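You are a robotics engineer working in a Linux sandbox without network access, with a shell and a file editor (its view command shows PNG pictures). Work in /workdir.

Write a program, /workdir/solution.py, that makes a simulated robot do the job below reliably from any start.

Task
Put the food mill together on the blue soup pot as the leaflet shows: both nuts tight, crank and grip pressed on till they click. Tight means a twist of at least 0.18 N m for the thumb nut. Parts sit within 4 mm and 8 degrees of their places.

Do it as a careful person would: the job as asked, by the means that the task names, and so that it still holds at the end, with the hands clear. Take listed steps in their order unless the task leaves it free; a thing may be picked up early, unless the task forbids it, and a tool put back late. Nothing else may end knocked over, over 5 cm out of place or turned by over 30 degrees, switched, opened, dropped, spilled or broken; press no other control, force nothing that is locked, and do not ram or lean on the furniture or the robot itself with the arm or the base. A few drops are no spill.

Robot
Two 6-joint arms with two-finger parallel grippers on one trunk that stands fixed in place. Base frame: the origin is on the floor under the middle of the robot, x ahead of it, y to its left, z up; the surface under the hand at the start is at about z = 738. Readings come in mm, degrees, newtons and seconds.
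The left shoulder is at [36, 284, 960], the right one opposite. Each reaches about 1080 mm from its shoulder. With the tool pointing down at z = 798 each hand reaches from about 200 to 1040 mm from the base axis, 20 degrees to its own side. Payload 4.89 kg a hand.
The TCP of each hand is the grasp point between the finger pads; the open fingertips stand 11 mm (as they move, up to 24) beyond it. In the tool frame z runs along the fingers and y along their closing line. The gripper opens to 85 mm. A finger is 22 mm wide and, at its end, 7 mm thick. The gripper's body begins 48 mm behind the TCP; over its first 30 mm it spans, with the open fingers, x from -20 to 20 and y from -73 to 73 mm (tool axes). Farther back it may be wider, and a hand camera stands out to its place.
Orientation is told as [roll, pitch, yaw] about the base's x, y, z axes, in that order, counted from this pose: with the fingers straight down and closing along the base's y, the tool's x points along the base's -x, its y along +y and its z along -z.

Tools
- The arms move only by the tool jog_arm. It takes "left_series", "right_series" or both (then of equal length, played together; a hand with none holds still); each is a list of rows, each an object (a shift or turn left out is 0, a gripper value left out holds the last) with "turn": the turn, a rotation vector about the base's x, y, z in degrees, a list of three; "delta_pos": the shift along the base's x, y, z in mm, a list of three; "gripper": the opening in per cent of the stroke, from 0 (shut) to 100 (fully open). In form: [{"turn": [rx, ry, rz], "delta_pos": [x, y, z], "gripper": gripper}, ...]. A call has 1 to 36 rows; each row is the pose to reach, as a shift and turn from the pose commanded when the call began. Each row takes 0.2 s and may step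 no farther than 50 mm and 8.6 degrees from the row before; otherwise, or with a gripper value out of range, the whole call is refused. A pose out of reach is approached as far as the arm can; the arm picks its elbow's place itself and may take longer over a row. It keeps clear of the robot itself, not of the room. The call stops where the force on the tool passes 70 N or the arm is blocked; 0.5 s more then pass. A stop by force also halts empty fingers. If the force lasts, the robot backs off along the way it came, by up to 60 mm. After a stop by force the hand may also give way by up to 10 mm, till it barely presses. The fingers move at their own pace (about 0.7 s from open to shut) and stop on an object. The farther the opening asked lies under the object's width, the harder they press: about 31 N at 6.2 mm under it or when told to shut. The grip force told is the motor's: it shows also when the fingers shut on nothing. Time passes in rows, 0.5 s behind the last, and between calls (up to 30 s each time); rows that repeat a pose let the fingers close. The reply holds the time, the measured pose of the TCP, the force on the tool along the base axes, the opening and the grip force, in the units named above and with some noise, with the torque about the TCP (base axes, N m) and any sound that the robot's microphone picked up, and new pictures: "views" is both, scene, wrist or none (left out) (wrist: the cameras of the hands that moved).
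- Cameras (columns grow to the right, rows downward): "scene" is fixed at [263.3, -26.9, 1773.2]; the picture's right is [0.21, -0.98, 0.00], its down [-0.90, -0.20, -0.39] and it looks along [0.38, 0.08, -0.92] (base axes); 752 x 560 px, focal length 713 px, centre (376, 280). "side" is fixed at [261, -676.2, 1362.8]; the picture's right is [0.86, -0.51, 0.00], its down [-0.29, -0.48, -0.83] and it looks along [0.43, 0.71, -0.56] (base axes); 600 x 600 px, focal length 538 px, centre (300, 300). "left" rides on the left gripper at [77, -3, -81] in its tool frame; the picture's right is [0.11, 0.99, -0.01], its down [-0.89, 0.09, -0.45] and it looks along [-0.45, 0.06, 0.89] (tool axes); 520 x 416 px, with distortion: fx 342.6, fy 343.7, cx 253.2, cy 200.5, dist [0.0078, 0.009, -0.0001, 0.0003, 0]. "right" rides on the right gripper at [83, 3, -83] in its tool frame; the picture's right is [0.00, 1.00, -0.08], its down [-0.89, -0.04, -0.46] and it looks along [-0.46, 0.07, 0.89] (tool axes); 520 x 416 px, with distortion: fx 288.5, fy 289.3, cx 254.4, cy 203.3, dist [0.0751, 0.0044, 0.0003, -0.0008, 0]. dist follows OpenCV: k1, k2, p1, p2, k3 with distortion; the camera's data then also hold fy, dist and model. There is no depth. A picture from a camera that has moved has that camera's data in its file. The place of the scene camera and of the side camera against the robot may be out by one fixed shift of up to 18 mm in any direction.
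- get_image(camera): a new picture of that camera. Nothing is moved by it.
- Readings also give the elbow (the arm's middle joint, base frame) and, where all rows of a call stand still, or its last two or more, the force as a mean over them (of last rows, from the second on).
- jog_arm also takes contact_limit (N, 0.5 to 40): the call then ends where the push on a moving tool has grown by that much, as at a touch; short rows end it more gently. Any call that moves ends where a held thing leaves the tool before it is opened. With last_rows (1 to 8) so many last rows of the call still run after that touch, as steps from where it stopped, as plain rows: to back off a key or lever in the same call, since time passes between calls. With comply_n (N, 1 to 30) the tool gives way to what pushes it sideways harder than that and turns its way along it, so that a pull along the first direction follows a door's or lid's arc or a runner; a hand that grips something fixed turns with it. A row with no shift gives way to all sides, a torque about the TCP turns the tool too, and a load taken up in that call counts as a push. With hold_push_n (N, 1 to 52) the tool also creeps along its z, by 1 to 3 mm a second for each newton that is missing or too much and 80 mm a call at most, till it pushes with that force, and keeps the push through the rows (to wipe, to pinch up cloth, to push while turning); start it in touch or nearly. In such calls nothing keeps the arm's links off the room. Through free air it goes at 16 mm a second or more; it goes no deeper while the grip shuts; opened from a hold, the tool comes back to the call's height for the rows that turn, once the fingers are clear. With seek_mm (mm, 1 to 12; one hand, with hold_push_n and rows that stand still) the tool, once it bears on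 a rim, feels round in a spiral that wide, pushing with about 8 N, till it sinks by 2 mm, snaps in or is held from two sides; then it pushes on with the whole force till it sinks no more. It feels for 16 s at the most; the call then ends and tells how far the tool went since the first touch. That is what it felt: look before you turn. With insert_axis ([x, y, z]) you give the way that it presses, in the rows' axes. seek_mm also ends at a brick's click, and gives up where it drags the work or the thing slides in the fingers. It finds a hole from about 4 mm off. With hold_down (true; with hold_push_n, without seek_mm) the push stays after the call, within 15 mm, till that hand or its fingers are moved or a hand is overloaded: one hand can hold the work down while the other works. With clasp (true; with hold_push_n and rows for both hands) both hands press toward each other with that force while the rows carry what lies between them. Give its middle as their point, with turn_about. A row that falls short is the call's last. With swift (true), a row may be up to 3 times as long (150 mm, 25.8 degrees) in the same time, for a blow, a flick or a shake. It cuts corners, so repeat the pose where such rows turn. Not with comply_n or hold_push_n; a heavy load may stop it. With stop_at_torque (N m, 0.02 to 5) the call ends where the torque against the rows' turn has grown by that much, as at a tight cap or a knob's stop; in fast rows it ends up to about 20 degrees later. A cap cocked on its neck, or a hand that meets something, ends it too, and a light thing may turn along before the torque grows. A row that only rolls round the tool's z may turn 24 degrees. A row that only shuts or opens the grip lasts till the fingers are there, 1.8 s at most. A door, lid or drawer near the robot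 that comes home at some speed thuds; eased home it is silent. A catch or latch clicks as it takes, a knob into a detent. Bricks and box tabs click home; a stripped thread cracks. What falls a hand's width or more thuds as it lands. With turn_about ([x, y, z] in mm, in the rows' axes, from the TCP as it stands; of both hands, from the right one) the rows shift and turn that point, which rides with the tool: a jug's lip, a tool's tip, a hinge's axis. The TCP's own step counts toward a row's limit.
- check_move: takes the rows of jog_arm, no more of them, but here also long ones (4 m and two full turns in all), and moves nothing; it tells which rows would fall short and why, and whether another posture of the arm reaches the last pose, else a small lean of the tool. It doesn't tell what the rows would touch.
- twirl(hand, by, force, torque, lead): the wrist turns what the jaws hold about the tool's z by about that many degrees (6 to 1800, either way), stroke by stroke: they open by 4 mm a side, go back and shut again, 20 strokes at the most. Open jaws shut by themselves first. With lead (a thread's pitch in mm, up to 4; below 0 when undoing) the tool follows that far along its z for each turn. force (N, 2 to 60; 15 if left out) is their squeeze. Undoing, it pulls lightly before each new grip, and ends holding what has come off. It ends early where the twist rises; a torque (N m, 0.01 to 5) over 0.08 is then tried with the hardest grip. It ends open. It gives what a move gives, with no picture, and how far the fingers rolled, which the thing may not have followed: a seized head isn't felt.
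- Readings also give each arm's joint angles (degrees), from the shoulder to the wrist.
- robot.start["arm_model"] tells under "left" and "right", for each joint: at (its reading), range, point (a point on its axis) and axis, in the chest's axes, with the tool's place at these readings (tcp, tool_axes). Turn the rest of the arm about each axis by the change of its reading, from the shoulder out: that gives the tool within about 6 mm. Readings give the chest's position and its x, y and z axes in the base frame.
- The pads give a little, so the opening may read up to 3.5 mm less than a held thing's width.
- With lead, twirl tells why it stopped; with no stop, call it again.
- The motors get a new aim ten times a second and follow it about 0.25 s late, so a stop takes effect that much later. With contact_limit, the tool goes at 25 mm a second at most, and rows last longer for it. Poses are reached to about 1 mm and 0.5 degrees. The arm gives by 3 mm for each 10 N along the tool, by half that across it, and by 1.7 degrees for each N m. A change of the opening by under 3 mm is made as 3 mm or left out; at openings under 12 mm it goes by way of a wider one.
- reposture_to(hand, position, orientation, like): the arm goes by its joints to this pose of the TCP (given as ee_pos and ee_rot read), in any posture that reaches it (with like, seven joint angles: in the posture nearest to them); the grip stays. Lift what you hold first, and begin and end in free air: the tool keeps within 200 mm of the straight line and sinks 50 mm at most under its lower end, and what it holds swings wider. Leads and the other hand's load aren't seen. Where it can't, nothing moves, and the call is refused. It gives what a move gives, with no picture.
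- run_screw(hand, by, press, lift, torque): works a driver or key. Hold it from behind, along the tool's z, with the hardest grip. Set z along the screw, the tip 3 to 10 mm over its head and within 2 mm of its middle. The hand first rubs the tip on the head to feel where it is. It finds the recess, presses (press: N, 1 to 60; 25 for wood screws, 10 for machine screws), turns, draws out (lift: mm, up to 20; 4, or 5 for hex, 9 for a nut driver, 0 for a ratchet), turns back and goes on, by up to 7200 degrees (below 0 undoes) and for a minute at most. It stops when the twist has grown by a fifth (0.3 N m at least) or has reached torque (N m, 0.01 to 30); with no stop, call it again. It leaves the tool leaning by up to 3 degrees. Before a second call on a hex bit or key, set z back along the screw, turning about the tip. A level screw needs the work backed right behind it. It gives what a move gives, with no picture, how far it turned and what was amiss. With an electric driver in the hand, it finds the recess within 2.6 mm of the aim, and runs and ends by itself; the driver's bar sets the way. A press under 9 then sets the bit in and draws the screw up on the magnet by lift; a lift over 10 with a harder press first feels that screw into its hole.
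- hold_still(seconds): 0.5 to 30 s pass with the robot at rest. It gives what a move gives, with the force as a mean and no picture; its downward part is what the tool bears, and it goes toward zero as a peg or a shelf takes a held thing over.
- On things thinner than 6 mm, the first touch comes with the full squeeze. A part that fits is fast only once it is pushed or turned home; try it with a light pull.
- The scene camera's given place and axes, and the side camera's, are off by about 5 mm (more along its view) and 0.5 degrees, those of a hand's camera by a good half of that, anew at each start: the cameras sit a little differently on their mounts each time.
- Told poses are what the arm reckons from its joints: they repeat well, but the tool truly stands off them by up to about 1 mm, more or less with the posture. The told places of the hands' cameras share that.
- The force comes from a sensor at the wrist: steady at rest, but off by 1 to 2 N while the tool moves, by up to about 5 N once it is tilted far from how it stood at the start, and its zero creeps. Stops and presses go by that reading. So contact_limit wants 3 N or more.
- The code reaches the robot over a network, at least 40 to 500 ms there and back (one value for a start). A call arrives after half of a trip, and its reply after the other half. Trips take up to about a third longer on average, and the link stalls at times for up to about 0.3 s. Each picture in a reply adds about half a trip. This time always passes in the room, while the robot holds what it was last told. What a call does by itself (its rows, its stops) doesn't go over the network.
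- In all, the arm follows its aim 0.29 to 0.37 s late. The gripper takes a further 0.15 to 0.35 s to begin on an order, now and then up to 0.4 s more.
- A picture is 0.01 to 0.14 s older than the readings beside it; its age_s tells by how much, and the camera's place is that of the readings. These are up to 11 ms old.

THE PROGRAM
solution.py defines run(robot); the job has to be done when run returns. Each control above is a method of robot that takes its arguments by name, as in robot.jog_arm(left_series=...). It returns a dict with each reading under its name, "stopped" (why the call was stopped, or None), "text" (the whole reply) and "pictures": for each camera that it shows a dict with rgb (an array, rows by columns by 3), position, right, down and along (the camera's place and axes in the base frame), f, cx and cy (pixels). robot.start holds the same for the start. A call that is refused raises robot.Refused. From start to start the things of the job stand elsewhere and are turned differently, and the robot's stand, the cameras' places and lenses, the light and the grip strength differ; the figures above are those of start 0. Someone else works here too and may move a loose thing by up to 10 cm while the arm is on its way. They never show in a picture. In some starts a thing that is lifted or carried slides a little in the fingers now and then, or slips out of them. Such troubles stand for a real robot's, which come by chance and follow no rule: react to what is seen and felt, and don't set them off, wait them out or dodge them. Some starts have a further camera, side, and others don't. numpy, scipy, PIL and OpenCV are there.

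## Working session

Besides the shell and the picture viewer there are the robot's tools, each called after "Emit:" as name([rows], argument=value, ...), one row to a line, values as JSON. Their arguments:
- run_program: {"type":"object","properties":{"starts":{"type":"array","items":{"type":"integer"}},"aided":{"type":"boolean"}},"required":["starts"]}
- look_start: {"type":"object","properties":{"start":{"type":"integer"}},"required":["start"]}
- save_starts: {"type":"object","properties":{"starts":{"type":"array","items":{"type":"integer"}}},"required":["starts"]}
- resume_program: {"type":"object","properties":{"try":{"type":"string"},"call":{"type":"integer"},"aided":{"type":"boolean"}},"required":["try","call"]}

Start 0 reads:
time_s: 0.0
left_ee_pos: [651.1, 180.7, 1034.5]
left_ee_rot: [0.0, 0.0, 0.0]
left_ft_force: [0.0, 0.0, 0.0]
left_torque: [0.0, 0.0, 0.0]
left_width: 85.2
left_finger_force: 0.1
left_joint angles: [9.9, 19.3, 0.0, 83.2, 102.5, 90.0, 9.9]
left_elbow: [197.2, 388.9, 1361.1]
right_ee_pos: [629.5, -269.9, 1075.9]
right_ee_rot: [0.0, 0.0, -0.1]
right_ft_force: [0.0, 0.0, 0.0]
right_torque: [0.0, 0.0, 0.0]
right_width: 85.2
right_finger_force: 0.1
right_joint angles: [1.6, 11.7, 0.0, 86.8, 98.5, 90.0, 1.7]
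right_elbow: [146.0, -411.1, 1376.0]
chest position: [0.0, 0.0, 959.9]
chest axes: [[1.0, -0.0002, 0.0], [0.0002, 1.0, 0.0], [0.0, 0.0, 1.0]]
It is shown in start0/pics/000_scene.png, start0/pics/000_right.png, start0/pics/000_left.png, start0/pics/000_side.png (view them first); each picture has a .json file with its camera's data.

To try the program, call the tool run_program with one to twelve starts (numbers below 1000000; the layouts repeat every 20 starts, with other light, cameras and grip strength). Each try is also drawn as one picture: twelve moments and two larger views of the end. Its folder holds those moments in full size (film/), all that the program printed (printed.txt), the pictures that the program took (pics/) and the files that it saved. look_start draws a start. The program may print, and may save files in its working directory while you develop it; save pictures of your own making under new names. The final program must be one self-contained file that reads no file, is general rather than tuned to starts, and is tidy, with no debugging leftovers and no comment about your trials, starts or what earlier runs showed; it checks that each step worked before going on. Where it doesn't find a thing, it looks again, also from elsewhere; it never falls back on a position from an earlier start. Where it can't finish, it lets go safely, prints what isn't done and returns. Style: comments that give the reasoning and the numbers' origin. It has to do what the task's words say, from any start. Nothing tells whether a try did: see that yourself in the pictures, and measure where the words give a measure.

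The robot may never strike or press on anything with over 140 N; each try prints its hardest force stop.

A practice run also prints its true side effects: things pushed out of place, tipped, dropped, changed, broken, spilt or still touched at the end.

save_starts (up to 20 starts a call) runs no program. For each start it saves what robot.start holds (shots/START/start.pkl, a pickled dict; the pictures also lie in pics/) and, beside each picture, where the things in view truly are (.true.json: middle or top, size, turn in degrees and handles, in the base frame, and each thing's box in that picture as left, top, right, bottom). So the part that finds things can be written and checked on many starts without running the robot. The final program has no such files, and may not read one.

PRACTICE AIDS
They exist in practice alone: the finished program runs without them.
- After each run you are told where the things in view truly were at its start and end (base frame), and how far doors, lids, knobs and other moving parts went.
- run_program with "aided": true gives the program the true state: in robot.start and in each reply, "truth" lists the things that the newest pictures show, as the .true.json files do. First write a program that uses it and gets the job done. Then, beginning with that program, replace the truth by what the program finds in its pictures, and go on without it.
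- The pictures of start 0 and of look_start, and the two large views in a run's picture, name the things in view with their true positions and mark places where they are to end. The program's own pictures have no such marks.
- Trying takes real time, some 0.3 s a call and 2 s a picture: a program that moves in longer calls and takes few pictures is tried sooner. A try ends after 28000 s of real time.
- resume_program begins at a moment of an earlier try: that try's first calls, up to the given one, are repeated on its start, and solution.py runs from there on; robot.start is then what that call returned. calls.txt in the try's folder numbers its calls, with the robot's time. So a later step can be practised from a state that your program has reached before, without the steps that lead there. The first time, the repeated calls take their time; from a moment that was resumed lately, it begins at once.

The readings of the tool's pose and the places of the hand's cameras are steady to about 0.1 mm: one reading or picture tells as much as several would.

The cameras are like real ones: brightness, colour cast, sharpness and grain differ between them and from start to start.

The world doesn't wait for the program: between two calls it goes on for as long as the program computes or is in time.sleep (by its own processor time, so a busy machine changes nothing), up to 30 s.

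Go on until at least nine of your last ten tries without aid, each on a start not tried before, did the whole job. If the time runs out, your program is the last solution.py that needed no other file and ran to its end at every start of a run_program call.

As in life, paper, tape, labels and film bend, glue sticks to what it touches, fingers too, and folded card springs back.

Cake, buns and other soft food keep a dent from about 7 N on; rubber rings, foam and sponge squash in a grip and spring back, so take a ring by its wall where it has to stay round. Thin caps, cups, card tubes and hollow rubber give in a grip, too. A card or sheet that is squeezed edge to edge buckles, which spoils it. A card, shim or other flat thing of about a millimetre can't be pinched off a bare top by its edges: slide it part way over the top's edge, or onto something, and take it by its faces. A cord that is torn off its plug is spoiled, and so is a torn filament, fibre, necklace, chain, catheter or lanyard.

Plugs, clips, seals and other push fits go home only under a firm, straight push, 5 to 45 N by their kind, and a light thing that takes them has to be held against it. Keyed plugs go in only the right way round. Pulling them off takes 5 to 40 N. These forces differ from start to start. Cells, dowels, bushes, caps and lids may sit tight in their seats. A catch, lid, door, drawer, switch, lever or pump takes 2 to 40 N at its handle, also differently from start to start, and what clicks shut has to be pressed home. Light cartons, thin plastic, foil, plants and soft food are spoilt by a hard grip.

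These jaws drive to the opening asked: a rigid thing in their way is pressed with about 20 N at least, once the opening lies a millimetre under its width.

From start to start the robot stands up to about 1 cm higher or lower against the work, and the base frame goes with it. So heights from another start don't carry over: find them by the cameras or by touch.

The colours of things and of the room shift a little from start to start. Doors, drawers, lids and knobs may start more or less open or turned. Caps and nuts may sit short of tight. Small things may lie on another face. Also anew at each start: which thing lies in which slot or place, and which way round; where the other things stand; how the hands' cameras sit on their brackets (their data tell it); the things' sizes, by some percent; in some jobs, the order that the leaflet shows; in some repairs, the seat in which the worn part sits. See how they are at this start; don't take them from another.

```bash
cd /workdir; ls -laR . | head -50; cat start0/pics/*.json; nproc; python3 -c "import cv2, scipy, numpy; print(cv2.__version__, scipy.__version__, numpy.__version__)"
```

```text
.:
total 16
drwxr-xr-x  4 agent agent 4096 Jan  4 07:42 .
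drwxr-xr-x 22 root  root  4096 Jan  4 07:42 ..
drwxr-xr-x  2 agent agent 4096 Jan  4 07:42 pics
drwxr-xr-x  3 agent agent 4096 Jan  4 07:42 start0

./pics:
total 8
drwxr-xr-x 2 agent agent 4096 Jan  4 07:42 .
drwxr-xr-x 4 agent agent 4096 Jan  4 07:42 ..

./start0:
total 12
drwxr-xr-x 3 agent agent 4096 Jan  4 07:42 .
drwxr-xr-x 4 agent agent 4096 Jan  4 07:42 ..
drwxr-xr-x 2 agent agent 4096 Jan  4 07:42 pics

./start0/pics:
total 1620
drwxr-xr-x 2 agent agent   4096 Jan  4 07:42 .
drwxr-xr-x 3 agent agent   4096 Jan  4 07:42 ..
-rw-r--r-- 1 agent agent    272 Jan  1  1970 000_left.json
-rw-r--r-- 1 agent agent 336389 Jan  1  1970 000_left.png
-rw-r--r-- 1 agent agent    272 Jan  1  1970 000_right.json
-rw-r--r-- 1 agent agent 253258 Jan  1  1970 000_right.png
-rw-r--r-- 1 agent agent    192 Jan  1  1970 000_scene.json
-rw-r--r-- 1 agent agent 581555 Jan  1  1970 000_scene.png
-rw-r--r-- 1 agent agent    197 Jan  1  1970 000_side.json
-rw-r--r-- 1 agent agent 455467 Jan  1  1970 000_side.png
{"position": [574.6, 177.7, 1115.7], "right": [-0.1093, 0.9939, 0.0146], "down": [0.8887, 0.091, 0.4495], "along": [0.4453, 0.0621, -0.8932], "f": 342.6, "cx": 253.2, "cy": 200.5, "fy": 343.7, "dist": [0.0078, 0.009, -0.0001, 0.0003, 0], "model": "radial", "age_s": 0.039}{"position": [546.5, -266.8, 1159.1], "right": [0.0037, 0.9972, 0.0752], "down": [0.888, -0.0379, 0.4584], "along": [0.46, 0.0651, -0.8856], "f": 288.5, "cx": 254.4, "cy": 203.3, "fy": 289.3, "dist": [0.0751, 0.0044, 0.0003, -0.0008, 0], "model": "radial", "age_s": 0.031}{"position": [263.3, -26.9, 1773.2], "right": [0.2149, -0.9766, 0.0], "down": [-0.9, -0.198, -0.3884], "along": [0.3794, 0.0835, -0.9215], "f": 712.8, "cx": 376.0, "cy": 280.0, "age_s": 0.089}{"position": [261.0, -676.2, 1362.8], "right": [0.8579, -0.5139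, 0.0], "down": [-0.2863, -0.4779, -0.8304], "along": [0.4268, 0.7124, -0.5571], "f": 537.7, "cx": 300.0, "cy": 300.0, "age_s": 0.096}2
4.12.0 1.16.1 2.3.5
```

View /workdir/start0/pics/000_scene.png

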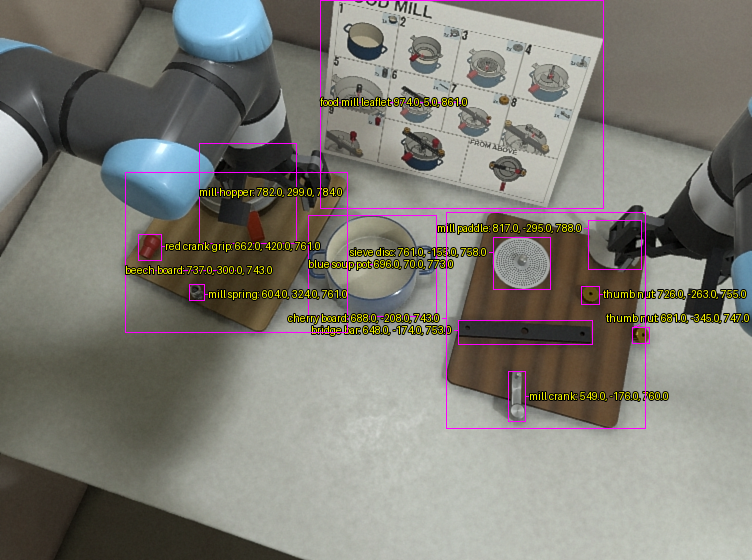

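View /workdir/start0/pics/000_right.png

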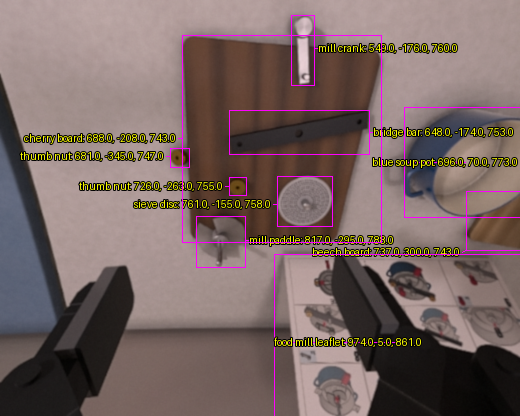

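View /workdir/start0/pics/000_left.png

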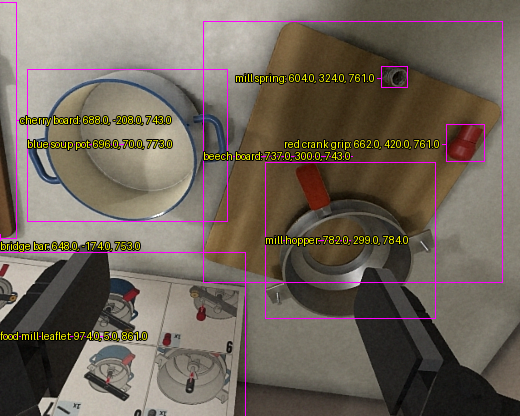

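View /workdir/start0/pics/000_side.png

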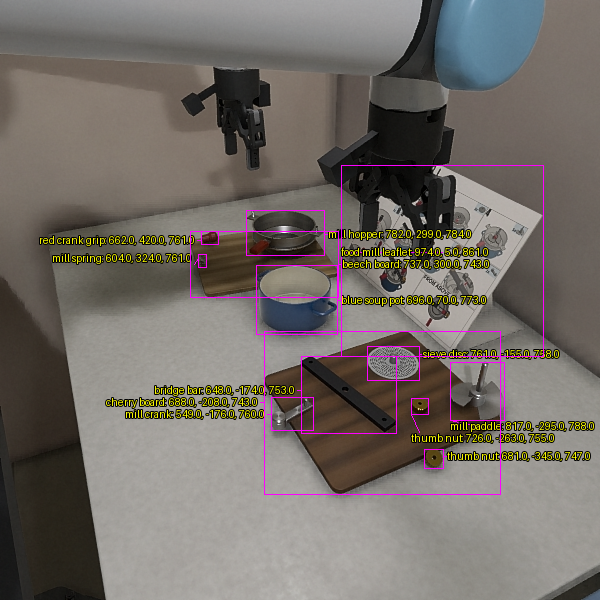

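Emit:
save_starts(starts=[0,1,2,3,4,5,6,7,8,9,10,11,12,13,14,15,16,17,18,19])

```text
shots/0: start.pkl, pics/000_scene.true.json, pics/000_right.true.json, pics/000_left.true.json, pics/000_side.true.json
shots/1: start.pkl, pics/000_scene.true.json, pics/000_right.true.json, pics/000_left.true.json, pics/000_side.true.json
shots/2: start.pkl, pics/000_scene.true.json, pics/000_right.true.json, pics/000_left.true.json, pics/000_side.true.json
shots/3: start.pkl, pics/000_scene.true.json, pics/000_right.true.json, pics/000_left.true.json, pics/000_side.true.json
shots/4: start.pkl, pics/000_scene.true.json, pics/000_right.true.json, pics/000_left.true.json, pics/000_side.true.json
shots/5: start.pkl, pics/000_scene.true.json, pics/000_right.true.json, pics/000_left.true.json, pics/000_side.true.json
shots/6: start.pkl, pics/000_scene.true.json, pics/000_right.true.json, pics/000_left.true.json, pics/000_side.true.json
shots/7: start.pkl, pics/000_scene.true.json, pics/000_right.true.json, pics/000_left.true.json, pics/000_side.true.json
shots/8: start.pkl, pics/000_scene.true.json, pics/000_right.true.json, pics/000_left.true.json, pics/000_side.true.json
shots/9: start.pkl, pics/000_scene.true.json, pics/000_right.true.json, pics/000_left.true.json, pics/000_side.true.json
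shots/10: start.pkl, pics/000_scene.true.json, pics/000_right.true.json, pics/000_left.true.json, pics/000_side.true.json
shots/11: start.pkl, pics/000_scene.true.json, pics/000_right.true.json, pics/000_left.true.json, pics/000_side.true.json
shots/12: start.pkl, pics/000_scene.true.json, pics/000_right.true.json, pics/000_left.true.json, pics/000_side.true.json
shots/13: start.pkl, pics/000_scene.true.json, pics/000_right.true.json, pics/000_left.true.json, pics/000_side.true.json
shots/14: start.pkl, pics/000_scene.true.json, pics/000_right.true.json, pics/000_left.true.json, pics/000_side.true.json
shots/15: start.pkl, pics/000_scene.true.json, pics/000_right.true.json, pics/000_left.true.json, pics/000_side.true.json
shots/16: start.pkl, pics/000_scene.true.json, pics/000_right.true.json, pics/000_left.true.json, pics/000_side.true.json
shots/17: start.pkl, pics/000_scene.true.json, pics/000_right.true.json, pics/000_left.true.json, pics/000_side.true.json
shots/18: start.pkl, pics/000_scene.true.json, pics/000_right.true.json, pics/000_left.true.json, pics/000_side.true.json
shots/19: start.pkl, pics/000_scene.true.json, pics/000_right.true.json, pics/000_left.true.json, pics/000_side.true.json
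```

```bash
cd /workdir; ls -R shots/0 shots/1; cat shots/0/pics/000_scene.true.json; python3 -c "
import pickle
d=pickle.load(open('shots/0/start.pkl','rb'))
for k,v in d.items():
    if k=='pictures':
        for c,p in v.items():
            print(c,{a:(b if a!='rgb' else b.shape) for a,b in p.items()})
    else: print(k,v)
"
```

```text
shots/0:
pics
start.pkl

shots/0/pics:
000_left.json
000_left.png
000_left.true.json
000_right.json
000_right.png
000_right.true.json
000_scene.json
000_scene.png
000_scene.true.json
000_side.json
000_side.png
000_side.true.json

shots/1:
pics
start.pkl

shots/1/pics:
000_left.json
000_left.png
000_left.true.json
000_right.json
000_right.png
000_right.true.json
000_scene.json
000_scene.png
000_scene.true.json
000_side.json
000_side.png
000_side.true.json
{"time_s": 0.0, "things": [{"name": "blue soup pot", "centre": [696.0, 70.0, 773.0], "size": [198.0, 139.0, 71.0], "yaw": -76.0, "tilt": 0, "foot_top_z": [738.0, 808.0], "box": [308, 215, 436, 316]}, {"name": "mill hopper", "centre": [782.0, 299.0, 784.0], "size": [195.0, 210.0, 72.0], "yaw": -59.0, "tilt": 0, "foot_top_z": [748.0, 821.0], "box": [199, 143, 296, 243]}, {"name": "sieve disc", "centre": [761.0, -155.0, 758.0], "size": [89.0, 89.0, 19.0], "yaw": 48.0, "tilt": 0, "foot_top_z": [748.0, 768.0], "box": [493, 237, 550, 289]}, {"name": "mill paddle", "centre": [817.0, -295.0, 788.0], "size": [83.0, 82.0, 80.0], "yaw": -127.0, "tilt": 0, "foot_top_z": [748.0, 828.0], "box": [588, 220, 641, 269]}, {"name": "mill spring", "centre": [604.0, 324.0, 761.0], "size": [17.0, 17.0, 25.0], "yaw": 63.0, "tilt": 0, "foot_top_z": [748.0, 773.0], "box": [189, 284, 204, 300]}, {"name": "bridge bar", "centre": [648.0, -174.0, 753.0], "size": [197.0, 24.0, 9.0], "yaw": 99.0, "tilt": 0, "foot_top_z":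 [748.0, 757.0], "box": [458, 320, 592, 344]}, {"name": "thumb nut", "centre": [681.0, -345.0, 747.0], "size": [25.0, 25.0, 14.0], "yaw": 98.0, "tilt": 28, "foot_top_z": [733.0, 761.0], "box": [632, 327, 649, 343]}, {"name": "thumb nut", "centre": [726.0, -263.0, 755.0], "size": [25.0, 25.0, 14.0], "yaw": -77.0, "tilt": 0, "foot_top_z": [748.0, 762.0], "box": [581, 286, 599, 304]}, {"name": "mill crank", "centre": [549.0, -176.0, 760.0], "size": [72.0, 22.0, 23.0], "yaw": 7.0, "tilt": 0, "foot_top_z": [748.0, 771.0], "box": [508, 371, 525, 421]}, {"name": "red crank grip", "centre": [662.0, 420.0, 761.0], "size": [26.0, 26.0, 37.0], "yaw": 169.0, "tilt": 83, "foot_top_z": [745.0, 776.0], "box": [138, 234, 161, 260]}, {"name": "beech board", "centre": [737.0, 300.0, 743.0], "size": [254.0, 296.0, 10.0], "yaw": -103.0, "tilt": 0, "foot_top_z": [738.0, 748.0], "box": [125, 172, 347, 332]}, {"name": "cherry board", "centre": [688.0, -208.0, 743.0], "size": [254.0, 296.0, 10.0], "yaw": -94.0, "tilt": 0, "foot_top_z": [738.0, 748.0], "box": [446, 212, 645, 428]}, {"name": "food mill leaflet", "centre": [974.0, 5.0, 861.0], "size": [390.0, 179.0, 246.0], "yaw": -94.0, "tilt": 0, "foot_top_z": [738.0, 984.0], "box": [320, 0, 603, 208]}]}stopped None
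text time_s: 0.0
left_ee_pos: [651.1, 180.7, 1034.5]
left_ee_rot: [0.0, 0.0, 0.0]
left_ft_force: [0.0, 0.0, 0.0]
left_torque: [0.0, 0.0, 0.0]
left_width: 85.2
left_finger_force: 0.1
left_joint angles: [9.9, 19.3, 0.0, 83.2, 102.5, 90.0, 9.9]
left_elbow: [197.2, 388.9, 1361.1]
right_ee_pos: [629.5, -269.9, 1075.9]
right_ee_rot: [0.0, 0.0, -0.1]
right_ft_force: [0.0, 0.0, 0.0]
right_torque: [0.0, 0.0, 0.0]
right_width: 85.2
right_finger_force: 0.1
right_joint angles: [1.6, 11.7, 0.0, 86.8, 98.5, 90.0, 1.7]
right_elbow: [146.0, -411.1, 1376.0]
chest position: [0.0, 0.0, 959.9]
chest axes: [[1.0, -0.0002, 0.0], [0.0002, 1.0, 0.0], [0.0, 0.0, 1.0]]
time_s 0.0
left_ee_pos [651.1, 180.7, 1034.5]
left_ee_rot [0.0, 0.0, 0.0]
left_ft_force [0.0, 0.0, 0.0]
left_torque [0.0, 0.0, 0.0]
left_width 85.2
left_finger_force 0.1
left_joint angles [9.9, 19.3, 0.0, 83.2, 102.5, 90.0, 9.9]
left_elbow [197.2, 388.9, 1361.1]
right_ee_pos [629.5, -269.9, 1075.9]
right_ee_rot [0.0, 0.0, -0.1]
right_ft_force [0.0, 0.0, 0.0]
right_torque [0.0, 0.0, 0.0]
right_width 85.2
right_finger_force 0.1
right_joint angles [1.6, 11.7, 0.0, 86.8, 98.5, 90.0, 1.7]
right_elbow [146.0, -411.1, 1376.0]
chest position [0.0, 0.0, 959.9]
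chest axes [[1.0, -0.0002, 0.0], [0.0002, 1.0, 0.0], [0.0, 0.0, 1.0]]
scene {'position': array([ 263.3,  -26.9, 1773.2]), 'right': array([ 0.2149, -0.9766,  0.    ]), 'down': array([-0.9   , -0.198 , -0.3884]), 'along': array([ 0.3794,  0.0835, -0.9215]), 'f': 712.8, 'cx': 376.0, 'cy': 280.0, 'age_s': 0.089, 'rgb': (560, 752, 3)}
right {'position': array([ 546.5, -266.8, 1159.1]), 'right': array([0.0037, 0.9972, 0.0752]), 'down': array([ 0.888 , -0.0379,  0.4584]), 'along': array([ 0.46  ,  0.0651, -0.8856]), 'f': 288.5, 'cx': 254.4, 'cy': 203.3, 'fy': 289.3, 'dist': array([ 0.0751,  0.0044,  0.0003, -0.0008,  0.    ]), 'model': 'radial', 'age_s': 0.031, 'rgb': (416, 520, 3)}
left {'position': array([ 574.6,  177.7, 1115.7]), 'right': array([-0.1093,  0.9939,  0.0146]), 'down': array([0.8887, 0.091 , 0.4495]), 'along': array([ 0.4453,  0.0621, -0.8932]), 'f': 342.6, 'cx': 253.2, 'cy': 200.5, 'fy': 343.7, 'dist': array([ 0.0078,  0.009 , -0.0001,  0.0003,  0.    ]), 'model': 'radial', 'age_s': 0.039, 'rgb': (416, 520, 3)}
side {'position': array([ 261. , -676.2, 1362.8]), 'right': array([ 0.8579, -0.5139,  0.    ]), 'down': array([-0.2863, -0.4779, -0.8304]), 'along': array([ 0.4268,  0.7124, -0.5571]), 'f': 537.7, 'cx': 300.0, 'cy': 300.0, 'age_s': 0.096, 'rgb': (600, 600, 3)}
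arm_model {'left': {'at': [9.91, 19.3, 0.0, 83.18, 102.52, 90.03, 9.92], 'range': [[-170.0, 170.0], [-95.0, 112.0], [0.0, 0.0], [2.0, 164.0], [-66.0, 273.0], [-170.0, 170.0], [-175.0, 175.0]], 'point': [[60.0, 420.0, 0.0], [36.3, 284.1, 0.0], [36.3, 284.1, 0.0], [197.2, 388.9, 401.1], [574.2, 323.0, 316.4], [552.3, 197.9, 316.4], [650.9, 180.8, 216.4]], 'axis': [[0.0, 0.0, -1.0], [0.1721, 0.9851, 0.0], [0.0, 0.0, 0.0], [0.1721, 0.9851, 0.0], [-0.1721, -0.9851, 0.0], [0.9851, -0.1721, 0.0006], [-0.0007, -0.0004, 1.0]], 'slides': [False, False, False, False, False, False, False], 'tcp': [651.0, 180.8, 74.4], 'tool_axes': [[-1.0, -0.0001, -0.0007], [-0.0001, 1.0, 0.0004], [0.0007, 0.0004, -1.0]]}, 'right': {'at': [1.62, 11.68, 0.0, 86.85, 98.53, 90.01, 1.68], 'range': [[-170.0, 170.0], [-95.0, 112.0], [0.0, 0.0], [2.0, 164.0], [-66.0, 273.0], [-170.0, 170.0], [-175.0, 175.0]], 'point': [[60.0, -420.0, 0.0], [56.1, -282.1, 0.0], [56.1, -282.1, 0.0], [145.8, -410.6, 416.2], [533.3, -399.6, 358.1], [529.7, -272.6, 358.1], [629.7, -269.8, 258.1]], 'axis': [[0.0, 0.0, 1.0], [-0.0283, 0.9996, 0.0], [0.0, 0.0, 0.0], [-0.0283, 0.9996, 0.0], [0.0283, -0.9996, 0.0], [-0.9996, -0.0283, -0.0001], [0.0001, -0.0002, -1.0]], 'slides': [False, False, False, False, False, False, False], 'tcp': [629.7, -269.9, 116.0], 'tool_axes': [[-1.0, 0.0011, -0.0001], [0.0011, 1.0, -0.0002], [0.0001, -0.0002, -1.0]]}}
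```

```bash
cd /workdir; cat > tr.py <<'E'
import json,glob,sys
def truth(s):
    T=[]
    for f in glob.glob(f'shots/{s}/pics/*.true.json'):
        for t in json.load(open(f))['things']:
            if not any(u['name']==t['name'] and u['centre']==t['centre'] for u in T): T.append(t)
    return T
if __name__=='__main__':
    names=['blue soup pot','mill hopper','sieve disc','mill paddle','mill spring','bridge bar','thumb nut','mill crank','red crank grip','beech board','cherry board','food mill leaflet']
    allT={s:truth(s) for s in range(20)}
    print(set(t['name'] for T in allT.values() for t in T))
    for n in names:
        print(n)
        for s in range(20):
            for t in allT[s]:
                if t['name']==n: print(' ',s,*[int(x) for x in t['centre']],'|',*[int(x) for x in t['size']],'| yaw',int(t['yaw']),'tilt',t['tilt'],*[int(x) for x in t['foot_top_z']],{k:v for k,v in t.items() if k not in('name','centre','size','yaw','tilt','foot_top_z','box')} or '')
E
python3 tr.py; ls shots/*/pics/*side.png | wc -l
python3 -c "
from PIL import Image
for k in range(0,20,4):
    W=Image.new('RGB',(1600,1200))
    for i in range(4):
        im=Image.open(f'shots/{k+i}/pics/000_scene.png'); print(im.size)
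        W.paste(im,((i%2)*800,(i//2)*600))
    W.save(f'/tmp/m{k//4}.png')
"
```

```text
{'mill crank', 'mill paddle', 'sieve disc', 'beech board', 'mill spring', 'food mill leaflet', 'blue soup pot', 'bridge bar', 'thumb nut', 'mill hopper', 'cherry board', 'red crank grip'}
blue soup pot
  0 696 70 773 | 198 139 71 | yaw -76 tilt 0 738 808 
  1 805 35 786 | 215 152 77 | yaw -153 tilt 0 747 824 
  2 687 89 788 | 220 155 79 | yaw -167 tilt 0 749 827 
  3 791 25 779 | 201 142 72 | yaw -106 tilt 0 743 815 
  4 638 -14 769 | 203 143 72 | yaw -143 tilt 0 733 805 
  5 547 139 770 | 207 146 74 | yaw -99 tilt 0 733 807 
  6 612 69 770 | 212 149 76 | yaw -178 tilt 0 733 808 
  7 699 32 781 | 216 152 77 | yaw -17 tilt 0 742 819 
  8 724 -82 769 | 202 142 72 | yaw -105 tilt 0 733 805 
  9 674 -8 776 | 215 151 77 | yaw 14 tilt 0 738 814 
  10 790 -69 783 | 203 143 73 | yaw -162 tilt 0 747 820 
  11 774 76 776 | 219 154 78 | yaw 164 tilt 0 737 816 
  12 728 79 774 | 210 148 75 | yaw -177 tilt 0 736 811 
  13 643 -82 781 | 210 148 75 | yaw 147 tilt 0 744 819 
  14 734 105 774 | 204 143 73 | yaw -80 tilt 0 738 810 
  15 738 12 778 | 208 147 74 | yaw -156 tilt 0 741 815 
  16 707 -12 770 | 199 140 71 | yaw -111 tilt 0 734 806 
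  17 743 15 767 | 202 143 72 | yaw -86 tilt 0 731 803 
  18 683 -100 776 | 208 147 74 | yaw 9 tilt 0 738 813 
  19 805 43 772 | 205 144 73 | yaw -4 tilt 0 736 809 
mill hopper
  0 782 299 784 | 195 210 72 | yaw -59 tilt 0 748 821 
  1 863 388 796 | 212 229 79 | yaw 110 tilt 0 757 836 
  2 673 458 799 | 217 234 81 | yaw 35 tilt 0 758 839 
  3 837 358 789 | 199 214 74 | yaw 163 tilt 0 752 826 
  4 683 -286 780 | 200 215 74 | yaw 11 tilt 0 743 818 
  5 605 430 780 | 204 220 76 | yaw -109 tilt 0 743 818 
  6 794 -165 782 | 209 225 78 | yaw 177 tilt 0 743 821 
  7 777 315 792 | 213 229 79 | yaw -83 tilt 0 752 831 
  8 785 194 780 | 199 214 74 | yaw -66 tilt 0 743 817 
  9 752 278 787 | 211 228 79 | yaw 136 tilt 0 748 826 
  10 735 175 795 | 200 216 74 | yaw -54 tilt 0 758 832 
  11 859 358 787 | 216 232 80 | yaw -138 tilt 0 747 827 
  12 675 340 785 | 207 223 77 | yaw 108 tilt 0 747 824 
  13 808 274 792 | 207 223 77 | yaw -2 tilt 0 754 831 
  14 723 402 785 | 201 216 75 | yaw -160 tilt 0 748 823 
  15 767 266 789 | 205 221 76 | yaw 86 tilt 0 751 827 
  16 782 342 781 | 196 211 73 | yaw -108 tilt 0 745 818 
  17 778 266 779 | 200 215 74 | yaw -30 tilt 0 742 816 
  18 675 189 787 | 205 221 76 | yaw 120 tilt 0 749 825 
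  19 789 282 783 | 202 217 75 | yaw -58 tilt 0 746 821 
sieve disc
  0 761 -155 758 | 89 89 19 | yaw 48 tilt 0 748 768 
  1 947 -153 767 | 97 97 21 | yaw 151 tilt 0 757 778 
  2 711 -64 769 | 99 99 22 | yaw -137 tilt 0 758 780 
  3 834 -174 762 | 90 90 20 | yaw 15 tilt 0 752 772 
  4 787 289 753 | 91 91 20 | yaw 75 tilt 0 743 763 
  5 666 -22 753 | 93 93 20 | yaw -53 tilt 0 743 763 
  6 808 378 754 | 95 95 21 | yaw -106 tilt 0 743 764 
  7 783 -225 763 | 97 97 21 | yaw 87 tilt 0 752 774 
  8 807 -285 753 | 91 91 20 | yaw -150 tilt 0 743 763 
  9 713 -192 758 | 96 96 21 | yaw -89 tilt 0 748 769 
  10 769 -220 768 | 91 91 20 | yaw -146 tilt 0 758 778 
  11 862 -86 758 | 98 98 22 | yaw -93 tilt 0 747 769 
  12 728 -128 757 | 94 94 21 | yaw 90 tilt 0 747 768 
  13 819 -258 764 | 94 94 21 | yaw -150 tilt 0 754 774 
  14 609 -240 758 | 91 91 20 | yaw -111 tilt 0 748 768 
  15 844 -206 761 | 94 94 21 | yaw -64 tilt 0 751 771 
  16 777 -185 755 | 89 89 20 | yaw 90 tilt 0 745 764 
  17 846 -144 752 | 91 91 20 | yaw 67 tilt 0 742 762 
  18 618 -256 759 | 93 93 21 | yaw 2 tilt 0 749 769 
  19 853 -133 756 | 92 92 20 | yaw 116 tilt 0 746 766 
mill paddle
  0 817 -295 788 | 83 82 80 | yaw -127 tilt 0 748 828 
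  1 1054 -338 791 | 90 90 87 | yaw 44 tilt 2 745 837 
  2 792 -234 803 | 92 92 89 | yaw -176 tilt 0 758 847 
  3 896 -372 789 | 84 84 81 | yaw -117 tilt 8 741 836 
  4 778 123 784 | 85 85 82 | yaw 2 tilt 0 743 825 
  5 749 -174 784 | 87 87 84 | yaw -33 tilt 0 743 826 
  6 595 491 786 | 88 88 86 | yaw 106 tilt 0 743 829 
  7 787 -378 796 | 90 90 87 | yaw -45 tilt 0 752 839 
  8 808 -464 783 | 84 84 81 | yaw -136 tilt 0 743 824 
  9 790 -346 791 | 90 90 87 | yaw -14 tilt 0 748 834 
  10 810 -360 799 | 85 85 82 | yaw 93 tilt 0 758 840 
  11 905 -290 791 | 92 91 88 | yaw -97 tilt 0 747 836 
  12 608 -120 789 | 88 88 85 | yaw -131 tilt 0 747 832 
  13 885 -445 791 | 88 88 85 | yaw -165 tilt 8 740 842 
  14 854 -286 785 | 85 85 82 | yaw -55 tilt 14 730 839 
  15 820 -382 793 | 87 87 84 | yaw -28 tilt 0 751 835 
  16 692 -418 775 | 83 83 80 | yaw -1 tilt 0 734 815 
  17 909 -262 783 | 85 84 82 | yaw -12 tilt 0 742 823 
  18 783 -479 785 | 87 87 84 | yaw -4 tilt 21 724 845 
  19 884 -369 782 | 86 86 83 | yaw -40 tilt 12 729 835 
mill spring
  0 604 324 761 | 17 17 25 | yaw 63 tilt 0 748 773 
  1 713 381 771 | 18 18 28 | yaw -103 tilt 0 757 784 
  2 505 342 773 | 19 19 28 | yaw 115 tilt 0 758 787 
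  3 652 374 765 | 17 17 26 | yaw 70 tilt 0 752 778 
  4 575 -315 756 | 17 17 26 | yaw -39 tilt 0 743 769 
  5 469 314 756 | 18 18 26 | yaw -26 tilt 0 743 769 
  6 594 -148 757 | 18 18 27 | yaw 174 tilt 0 743 770 
  7 659 409 766 | 18 18 28 | yaw 118 tilt 0 752 780 
  8 587 178 756 | 17 17 26 | yaw 64 tilt 0 743 768 
  9 580 323 761 | 18 18 27 | yaw -76 tilt 0 748 775 
  10 619 168 771 | 17 17 26 | yaw -65 tilt 0 758 784 
  11 693 333 761 | 19 19 28 | yaw -119 tilt 0 747 775 
  12 526 292 760 | 18 18 27 | yaw 112 tilt 0 747 774 
  13 656 310 767 | 18 18 27 | yaw 61 tilt 0 754 780 
  14 584 463 761 | 17 17 26 | yaw -35 tilt 0 748 774 
  15 622 311 764 | 18 18 27 | yaw 162 tilt 0 751 777 
  16 634 379 758 | 17 17 25 | yaw 28 tilt 0 745 770 
  17 602 380 744 | 17 17 26 | yaw 7 tilt 0 731 757 
  18 654 312 762 | 18 18 27 | yaw 41 tilt 0 749 775 
  19 601 228 759 | 17 17 26 | yaw -4 tilt 0 746 772 
bridge bar
  0 648 -174 753 | 197 24 9 | yaw 99 tilt 0 748 757 
  1 835 -324 762 | 214 26 10 | yaw 91 tilt 0 757 767 
  2 614 -150 764 | 219 27 10 | yaw -83 tilt 0 758 769 
  3 718 -241 757 | 201 25 9 | yaw -81 tilt 0 752 762 
  4 712 252 748 | 202 25 10 | yaw 92 tilt 0 743 753 
  5 502 -265 746 | 206 25 10 | yaw -87 tilt 4 733 759 
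  6 709 478 748 | 211 26 10 | yaw -129 tilt 0 743 753 
  7 686 -248 757 | 215 26 10 | yaw -54 tilt 0 752 762 
  8 670 -343 747 | 201 25 9 | yaw -28 tilt 0 743 752 
  9 611 -248 753 | 214 26 10 | yaw -68 tilt 0 748 758 
  10 668 -352 762 | 202 25 10 | yaw -90 tilt 0 758 767 
  11 799 -208 752 | 218 27 10 | yaw -160 tilt 0 747 757 
  12 648 -331 751 | 209 26 10 | yaw 97 tilt 5 736 766 
  13 709 -346 758 | 209 26 10 | yaw 68 tilt 0 754 763 
  14 719 -150 753 | 203 25 10 | yaw 140 tilt 0 748 757 
  15 638 -208 756 | 207 25 10 | yaw -177 tilt 0 751 760 
  16 791 -412 746 | 198 24 9 | yaw 88 tilt 4 734 758 
  17 756 -239 747 | 201 25 10 | yaw 90 tilt 0 742 751 
  18 494 -342 753 | 207 25 10 | yaw 151 tilt 0 749 758 
  19 631 -264 750 | 204 25 10 | yaw 127 tilt 0 746 755 
thumb nut
  0 681 -345 747 | 25 25 14 | yaw 98 tilt 28 733 761 
  0 726 -263 755 | 25 25 14 | yaw -77 tilt 0 748 762 
  1 917 -385 755 | 27 27 15 | yaw -150 tilt 0 747 762 
  1 757 -377 755 | 27 27 15 | yaw 70 tilt 0 747 762 
  2 517 -84 766 | 28 28 16 | yaw 41 tilt 0 758 774 
  2 497 -136 766 | 28 28 16 | yaw 98 tilt 0 758 774 
  3 657 -379 750 | 26 26 14 | yaw 79 tilt 0 743 757 
  3 672 -337 760 | 26 26 14 | yaw -153 tilt 0 752 767 
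  4 648 229 750 | 26 26 14 | yaw 61 tilt 0 743 758 
  4 520 -295 740 | 26 26 14 | yaw 153 tilt 0 733 747 
  5 492 -37 750 | 26 26 15 | yaw 4 tilt 0 743 757 
  5 548 -269 740 | 26 26 15 | yaw 94 tilt 0 733 747 
  6 694 347 751 | 27 27 15 | yaw 39 tilt 0 743 758 
  6 686 -331 751 | 27 27 15 | yaw -3 tilt 0 743 758 
  7 568 -202 760 | 27 27 15 | yaw -4 tilt 0 752 768 
  7 544 -391 750 | 27 27 15 | yaw -118 tilt 0 742 757 
  8 624 -403 750 | 26 26 14 | yaw 42 tilt 0 743 757 
  8 558 -420 750 | 26 26 14 | yaw 40 tilt 0 743 757 
  9 575 -301 755 | 27 27 15 | yaw -55 tilt 0 748 763 
  9 552 -358 755 | 27 27 15 | yaw 94 tilt 0 748 763 
  10 742 -487 754 | 26 26 14 | yaw 31 tilt 0 747 761 
  10 539 -474 754 | 26 26 14 | yaw -180 tilt 0 747 761 
  11 760 -311 755 | 28 28 15 | yaw 49 tilt 0 747 763 
  11 631 -249 750 | 28 28 15 | yaw -92 tilt 53 732 768 
  12 592 -344 744 | 27 27 15 | yaw -171 tilt 0 736 751 
  12 538 -221 754 | 27 27 15 | yaw 10 tilt 0 747 762 
  13 582 -346 761 | 27 27 15 | yaw -136 tilt 0 754 768 
  13 672 -325 761 | 27 27 15 | yaw -76 tilt 0 754 768 
  14 613 -93 755 | 26 26 14 | yaw 4 tilt 0 748 762 
  14 765 -314 745 | 26 26 14 | yaw -152 tilt 0 738 752 
  15 598 -285 758 | 26 26 15 | yaw -166 tilt 0 751 765 
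  15 583 -428 748 | 26 26 15 | yaw 53 tilt 0 741 755 
  16 705 -171 752 | 25 25 14 | yaw -164 tilt 0 745 759 
  16 576 -171 752 | 25 25 14 | yaw 15 tilt 0 745 759 
  17 895 -401 738 | 26 26 14 | yaw 132 tilt 0 731 745 
  17 705 -401 738 | 26 26 14 | yaw -135 tilt 0 731 745 
  18 702 -363 756 | 26 26 15 | yaw 111 tilt 0 749 763 
  18 564 -486 746 | 26 26 15 | yaw 74 tilt 0 739 753 
  19 877 -248 753 | 26 26 14 | yaw -121 tilt 0 746 760 
  19 631 -366 753 | 26 26 14 | yaw 144 tilt 0 746 760 
mill crank
  0 549 -176 760 | 72 22 23 | yaw 7 tilt 0 748 771 
  1 797 -169 769 | 79 24 25 | yaw -42 tilt 0 757 782 
  2 529 -326 762 | 81 25 26 | yaw 155 tilt 0 749 775 
  3 631 -187 764 | 74 23 24 | yaw -60 tilt 0 752 776 
  4 647 297 755 | 74 23 24 | yaw 50 tilt 0 743 767 
  5 633 -283 745 | 76 23 24 | yaw -177 tilt 0 733 757 
  6 611 -272 756 | 78 24 25 | yaw 15 tilt 0 743 768 
  7 604 -324 765 | 79 24 25 | yaw -168 tilt 0 752 778 
  8 703 -482 745 | 74 23 24 | yaw -12 tilt 0 733 757 
  9 532 -171 760 | 79 24 25 | yaw -68 tilt 0 748 773 
  10 580 -262 770 | 74 23 24 | yaw 105 tilt 0 758 781 
  11 658 -140 760 | 80 25 26 | yaw 117 tilt 0 747 773 
  12 782 -236 759 | 77 24 25 | yaw 160 tilt 0 747 772 
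  13 581 -255 763 | 77 24 25 | yaw -131 tilt 17 743 784 
  14 781 -91 760 | 75 23 24 | yaw -29 tilt 0 748 772 
  15 646 -326 763 | 76 23 24 | yaw -24 tilt 0 751 775 
  16 603 -369 757 | 73 22 23 | yaw 121 tilt 20 733 781 
  17 675 -192 754 | 74 23 24 | yaw -103 tilt 0 742 766 
  18 501 -486 751 | 76 23 24 | yaw -78 tilt 0 738 763 
  19 699 -151 758 | 75 23 24 | yaw 160 tilt 0 746 770 
red crank grip
  0 662 420 761 | 26 26 37 | yaw 169 tilt 83 745 776 
  1 783 229 770 | 28 28 40 | yaw -23 tilt 81 749 791 
  2 762 281 772 | 29 29 41 | yaw 164 tilt 83 755 789 
  3 630 239 765 | 26 26 38 | yaw -152 tilt 81 745 785 
  4 544 172 745 | 27 27 38 | yaw 126 tilt 83 728 762 
  5 479 365 755 | 27 27 39 | yaw -81 tilt 83 740 771 
  6 513 355 746 | 28 28 40 | yaw -65 tilt 81 725 767 
  7 633 274 766 | 28 28 41 | yaw 162 tilt 83 749 782 
  8 621 211 755 | 27 27 38 | yaw 100 tilt 81 735 775 
  9 559 200 761 | 28 28 40 | yaw -133 tilt 83 745 778 
  10 626 117 770 | 27 27 38 | yaw -123 tilt 83 755 786 
  11 676 469 751 | 29 29 41 | yaw 172 tilt 81 729 773 
  12 540 357 760 | 28 28 40 | yaw -108 tilt 83 744 776 
  13 621 211 766 | 28 28 40 | yaw 106 tilt 75 744 787 
  14 582 324 761 | 27 27 38 | yaw 58 tilt 83 745 776 
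  15 619 177 764 | 27 27 39 | yaw 34 tilt 83 748 780 
  16 608 269 757 | 26 26 37 | yaw 86 tilt 83 742 773 
  17 554 300 744 | 27 27 38 | yaw -26 tilt 81 723 764 
  18 519 196 762 | 27 27 39 | yaw -46 tilt 83 746 778 
  19 610 345 758 | 27 27 38 | yaw -106 tilt 83 743 774 
beech board
  0 737 300 743 | 254 296 10 | yaw -103 tilt 0 738 748 
  1 857 274 752 | 256 296 10 | yaw -81 tilt 0 747 757 
  2 637 366 754 | 237 309 10 | yaw -81 tilt 0 749 758 
  3 772 303 748 | 254 310 9 | yaw -102 tilt 0 743 752 
  4 688 -335 738 | 240 291 11 | yaw -85 tilt 0 733 743 
  5 593 385 738 | 233 297 10 | yaw -88 tilt 0 733 743 
  6 718 -228 738 | 250 283 11 | yaw -103 tilt 0 733 743 
  7 758 291 747 | 231 291 10 | yaw -95 tilt 0 742 752 
  8 746 211 738 | 253 306 9 | yaw -107 tilt 0 733 743 
  9 721 269 743 | 238 324 10 | yaw -99 tilt 0 738 748 
  10 742 185 752 | 259 278 11 | yaw -82 tilt 0 747 758 
  11 819 348 742 | 271 286 10 | yaw -110 tilt 0 737 747 
  12 669 328 742 | 247 314 11 | yaw -92 tilt 0 736 747 
  13 760 237 749 | 268 287 10 | yaw -92 tilt 0 744 754 
  14 715 389 743 | 247 292 10 | yaw -95 tilt 0 738 748 
  15 741 284 746 | 270 298 10 | yaw -90 tilt 0 741 751 
  16 752 306 740 | 235 300 10 | yaw -115 tilt 0 734 745 
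  17 763 286 736 | 265 291 11 | yaw -92 tilt 0 731 742 
  18 643 199 744 | 238 311 10 | yaw -90 tilt 0 738 749 
  19 732 298 741 | 263 314 10 | yaw -76 tilt 0 736 746 
cherry board
  0 688 -208 743 | 254 296 10 | yaw -94 tilt 0 738 748 
  1 878 -210 752 | 256 296 10 | yaw -91 tilt 0 747 757 
  2 644 -143 754 | 237 309 10 | yaw -86 tilt 0 749 758 
  3 748 -220 748 | 254 310 9 | yaw -88 tilt 0 743 752 
  4 719 232 738 | 240 291 11 | yaw -90 tilt 0 733 743 
  5 618 -110 738 | 233 297 10 | yaw -81 tilt 0 733 743 
  6 693 374 738 | 250 283 11 | yaw 89 tilt 0 733 743 
  7 706 -264 747 | 231 291 10 | yaw -96 tilt 0 742 752 
  8 706 -327 738 | 253 306 9 | yaw -99 tilt 0 733 743 
  9 646 -238 743 | 238 324 10 | yaw -87 tilt 0 738 748 
  10 702 -299 752 | 259 278 11 | yaw -85 tilt 0 747 758 
  11 775 -178 742 | 271 286 10 | yaw -85 tilt 0 737 747 
  12 648 -196 742 | 247 314 11 | yaw -91 tilt 0 736 747 
  13 722 -332 749 | 268 287 10 | yaw -102 tilt 0 744 754 
  14 752 -140 743 | 247 292 10 | yaw -90 tilt 0 738 748 
  15 740 -258 746 | 270 298 10 | yaw -96 tilt 0 741 751 
  16 711 -251 740 | 235 300 10 | yaw -90 tilt 0 734 745 
  17 764 -241 736 | 265 291 11 | yaw -85 tilt 0 731 742 
  18 634 -324 744 | 238 311 10 | yaw -96 tilt 0 738 749 
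  19 760 -228 741 | 263 314 10 | yaw -81 tilt 0 736 746 
food mill leaflet
  0 974 5 861 | 390 179 246 | yaw -94 tilt 0 738 984 
  2 921 96 873 | 393 180 248 | yaw -89 tilt 0 749 997 
  4 969 -50 864 | 415 190 262 | yaw -92 tilt 0 733 994 
  5 897 125 857 | 394 180 249 | yaw -88 tilt 0 733 981 
  6 976 148 856 | 392 180 248 | yaw -84 tilt 0 733 980 
20
(752, 560)
(752, 560)
(752, 560)
(752, 560)
(752, 560)
(752, 560)
(752, 560)
(752, 560)
(752, 560)
(752, 560)
(752, 560)
(752, 560)
(752, 560)
(752, 560)
(752, 560)
(752, 560)
(752, 560)
(752, 560)
(752, 560)
(752, 560)
```

View /tmp/m0.png

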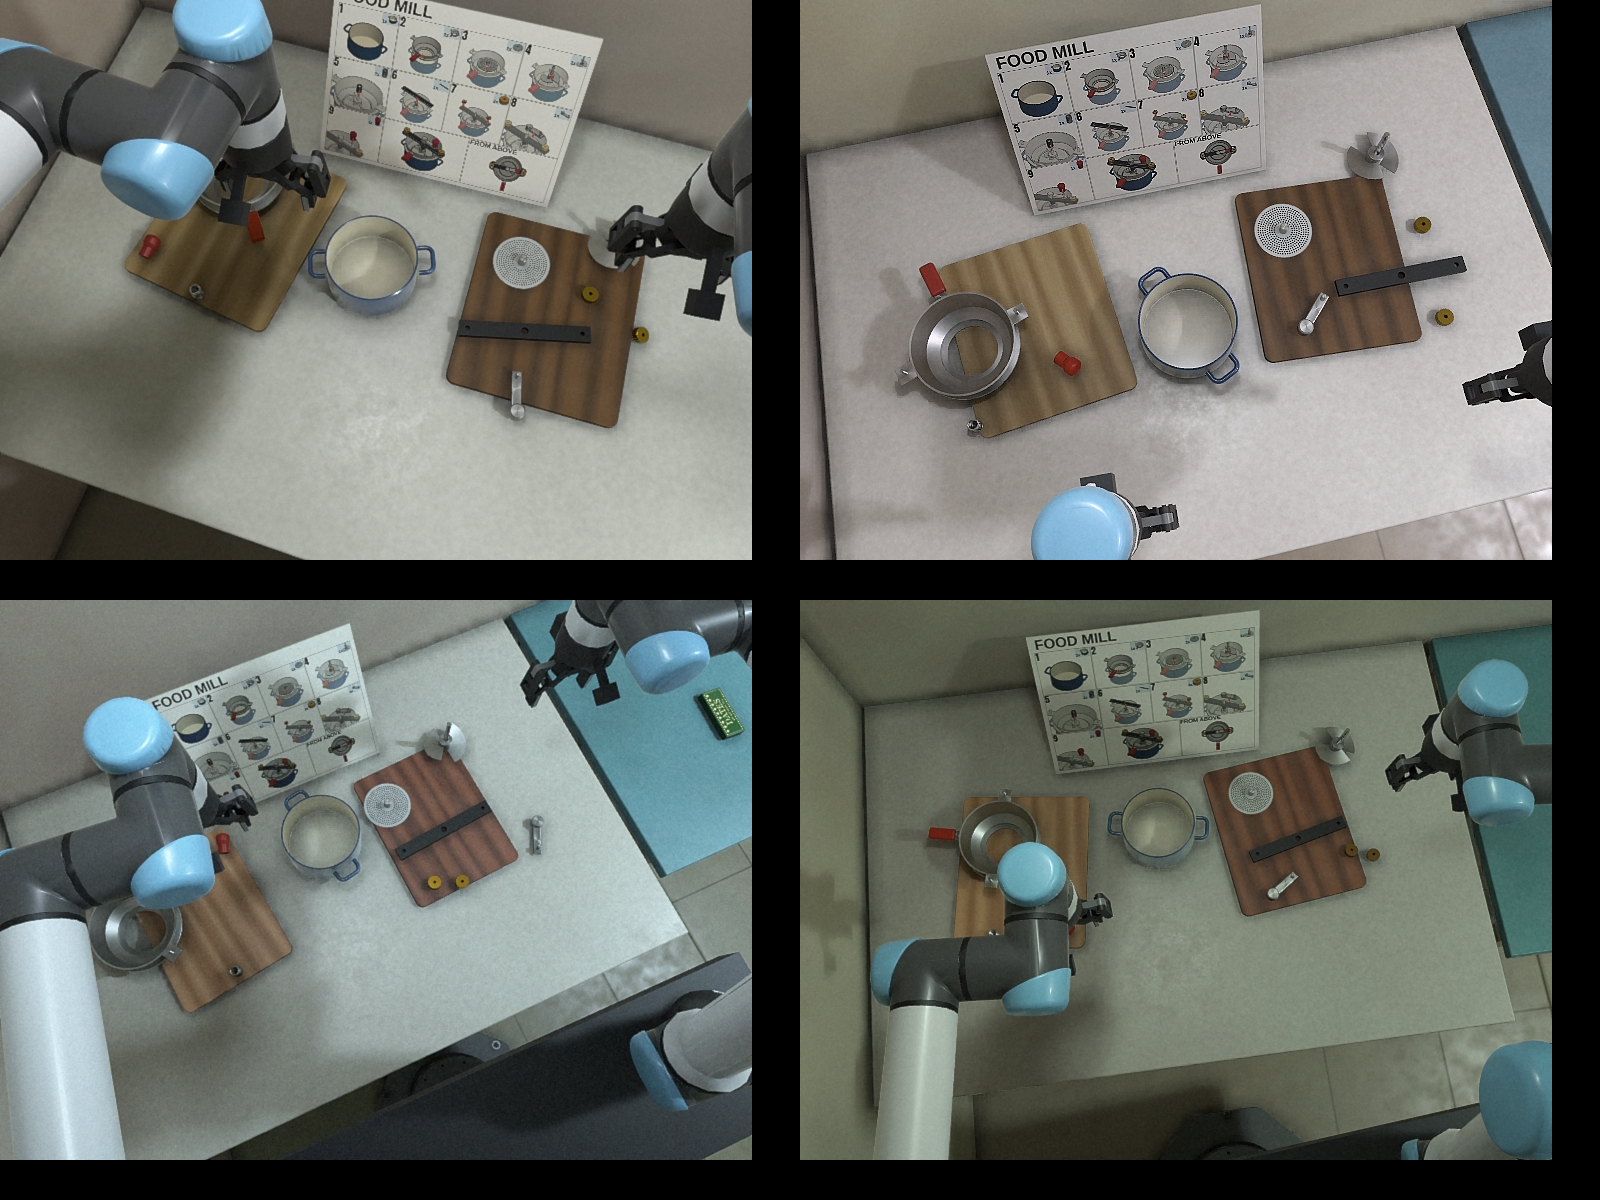

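```bash
mkdir -p /workdir/dev && cd /workdir && cat > dev/base0.py <<'E'
import numpy as np, cv2, pickle
from scipy.spatial.transform import Rotation as Rot
R0=np.diag([-1.,1,-1])
def rotv(v): return Rot.from_rotvec(np.asarray(v,float),degrees=True).as_matrix()
def rz(a): return rotv([0,0,a])
def ry(a): return rotv([0,a,0])
def rx(a): return rotv([a,0,0])
def ori(r): return Rot.from_euler('xyz',r,degrees=True).as_matrix()@R0
def rv(R): return Rot.from_matrix(R).as_rotvec(degrees=True)
class Arm:
    def __init__(s,robot,name):
        s.r=robot;s.n=name;s.last=robot.start
        s.p=np.array(robot.start[name+'_ee_pos']);s.R=ori(robot.start[name+'_ee_rot'])
        pic=robot.start.get('pictures',{}).get(name) or robot.get_image(camera=name)['pictures'][name]
        s.cp=s.R.T@(pic['position']-s.p); s.cR=s.R.T@np.array([pic['right'],pic['down'],pic['along']]).T
    def meas(s): return np.array(s.last[s.n+'_ee_pos']),ori(s.last[s.n+'_ee_rot'])
    def jog(s,rows,**k):
        s.last=s.r.jog_arm(**{s.n+'_series':rows},**k); return s.last
    def move(s,p=None,R=None,g=None,step=40,astep=8,**k):
        p=s.p if p is None else np.array(p,float); R=s.R if R is None else R
        while True:
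            d=p-s.p; w=rv(R@s.R.T)
            n=max(1,int(np.ceil(max(np.linalg.norm(d)/step,np.linalg.norm(w)/astep))))
            m=min(n,36)
            rows=[dict(delta_pos=(d*(i+1)/n).tolist(),turn=(w*(i+1)/n).tolist()) for i in range(m)]
            if g is not None:
                for r in rows: r['gripper']=g/85*100
            o=s.jog(rows,**k)
            if o['stopped']:
                print('stopped',o['stopped']); s.p,s.R=s.meas(); return o
            s.p=s.p+d*m/n; s.R=rotv(w*m/n)@s.R
            if m==n: return o
    def camto(s,target,dist,R):
        along=R@s.cR[:,2]
        return s.move(np.array(target)-along*dist-R@s.cp,R)
    def pic(s):
        o=s.r.get_image(camera=s.n); return o['pictures'][s.n]
E
cat dev/base0.py - > solution.py <<'E'
def run(robot):
    L=Arm(robot,'left');R=Arm(robot,'right')
    print(robot.start.get('truth'))
    print(dir(robot))
    o=L.camto([950,5,880],330,ry(-30)@R0); print(o['text']); print(L.p,L.meas()[0]); print(o.keys())
    L.pic()
    for z,x in((930,985),(870,955),(810,920)):
        for y in (120,20,-90):
            L.camto([x,y,z],210,ry(-25)@R0); L.pic()
    o=robot.get_image(camera='scene'); print(o.keys(),o['text'])
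E
```

```text
(no output)
```

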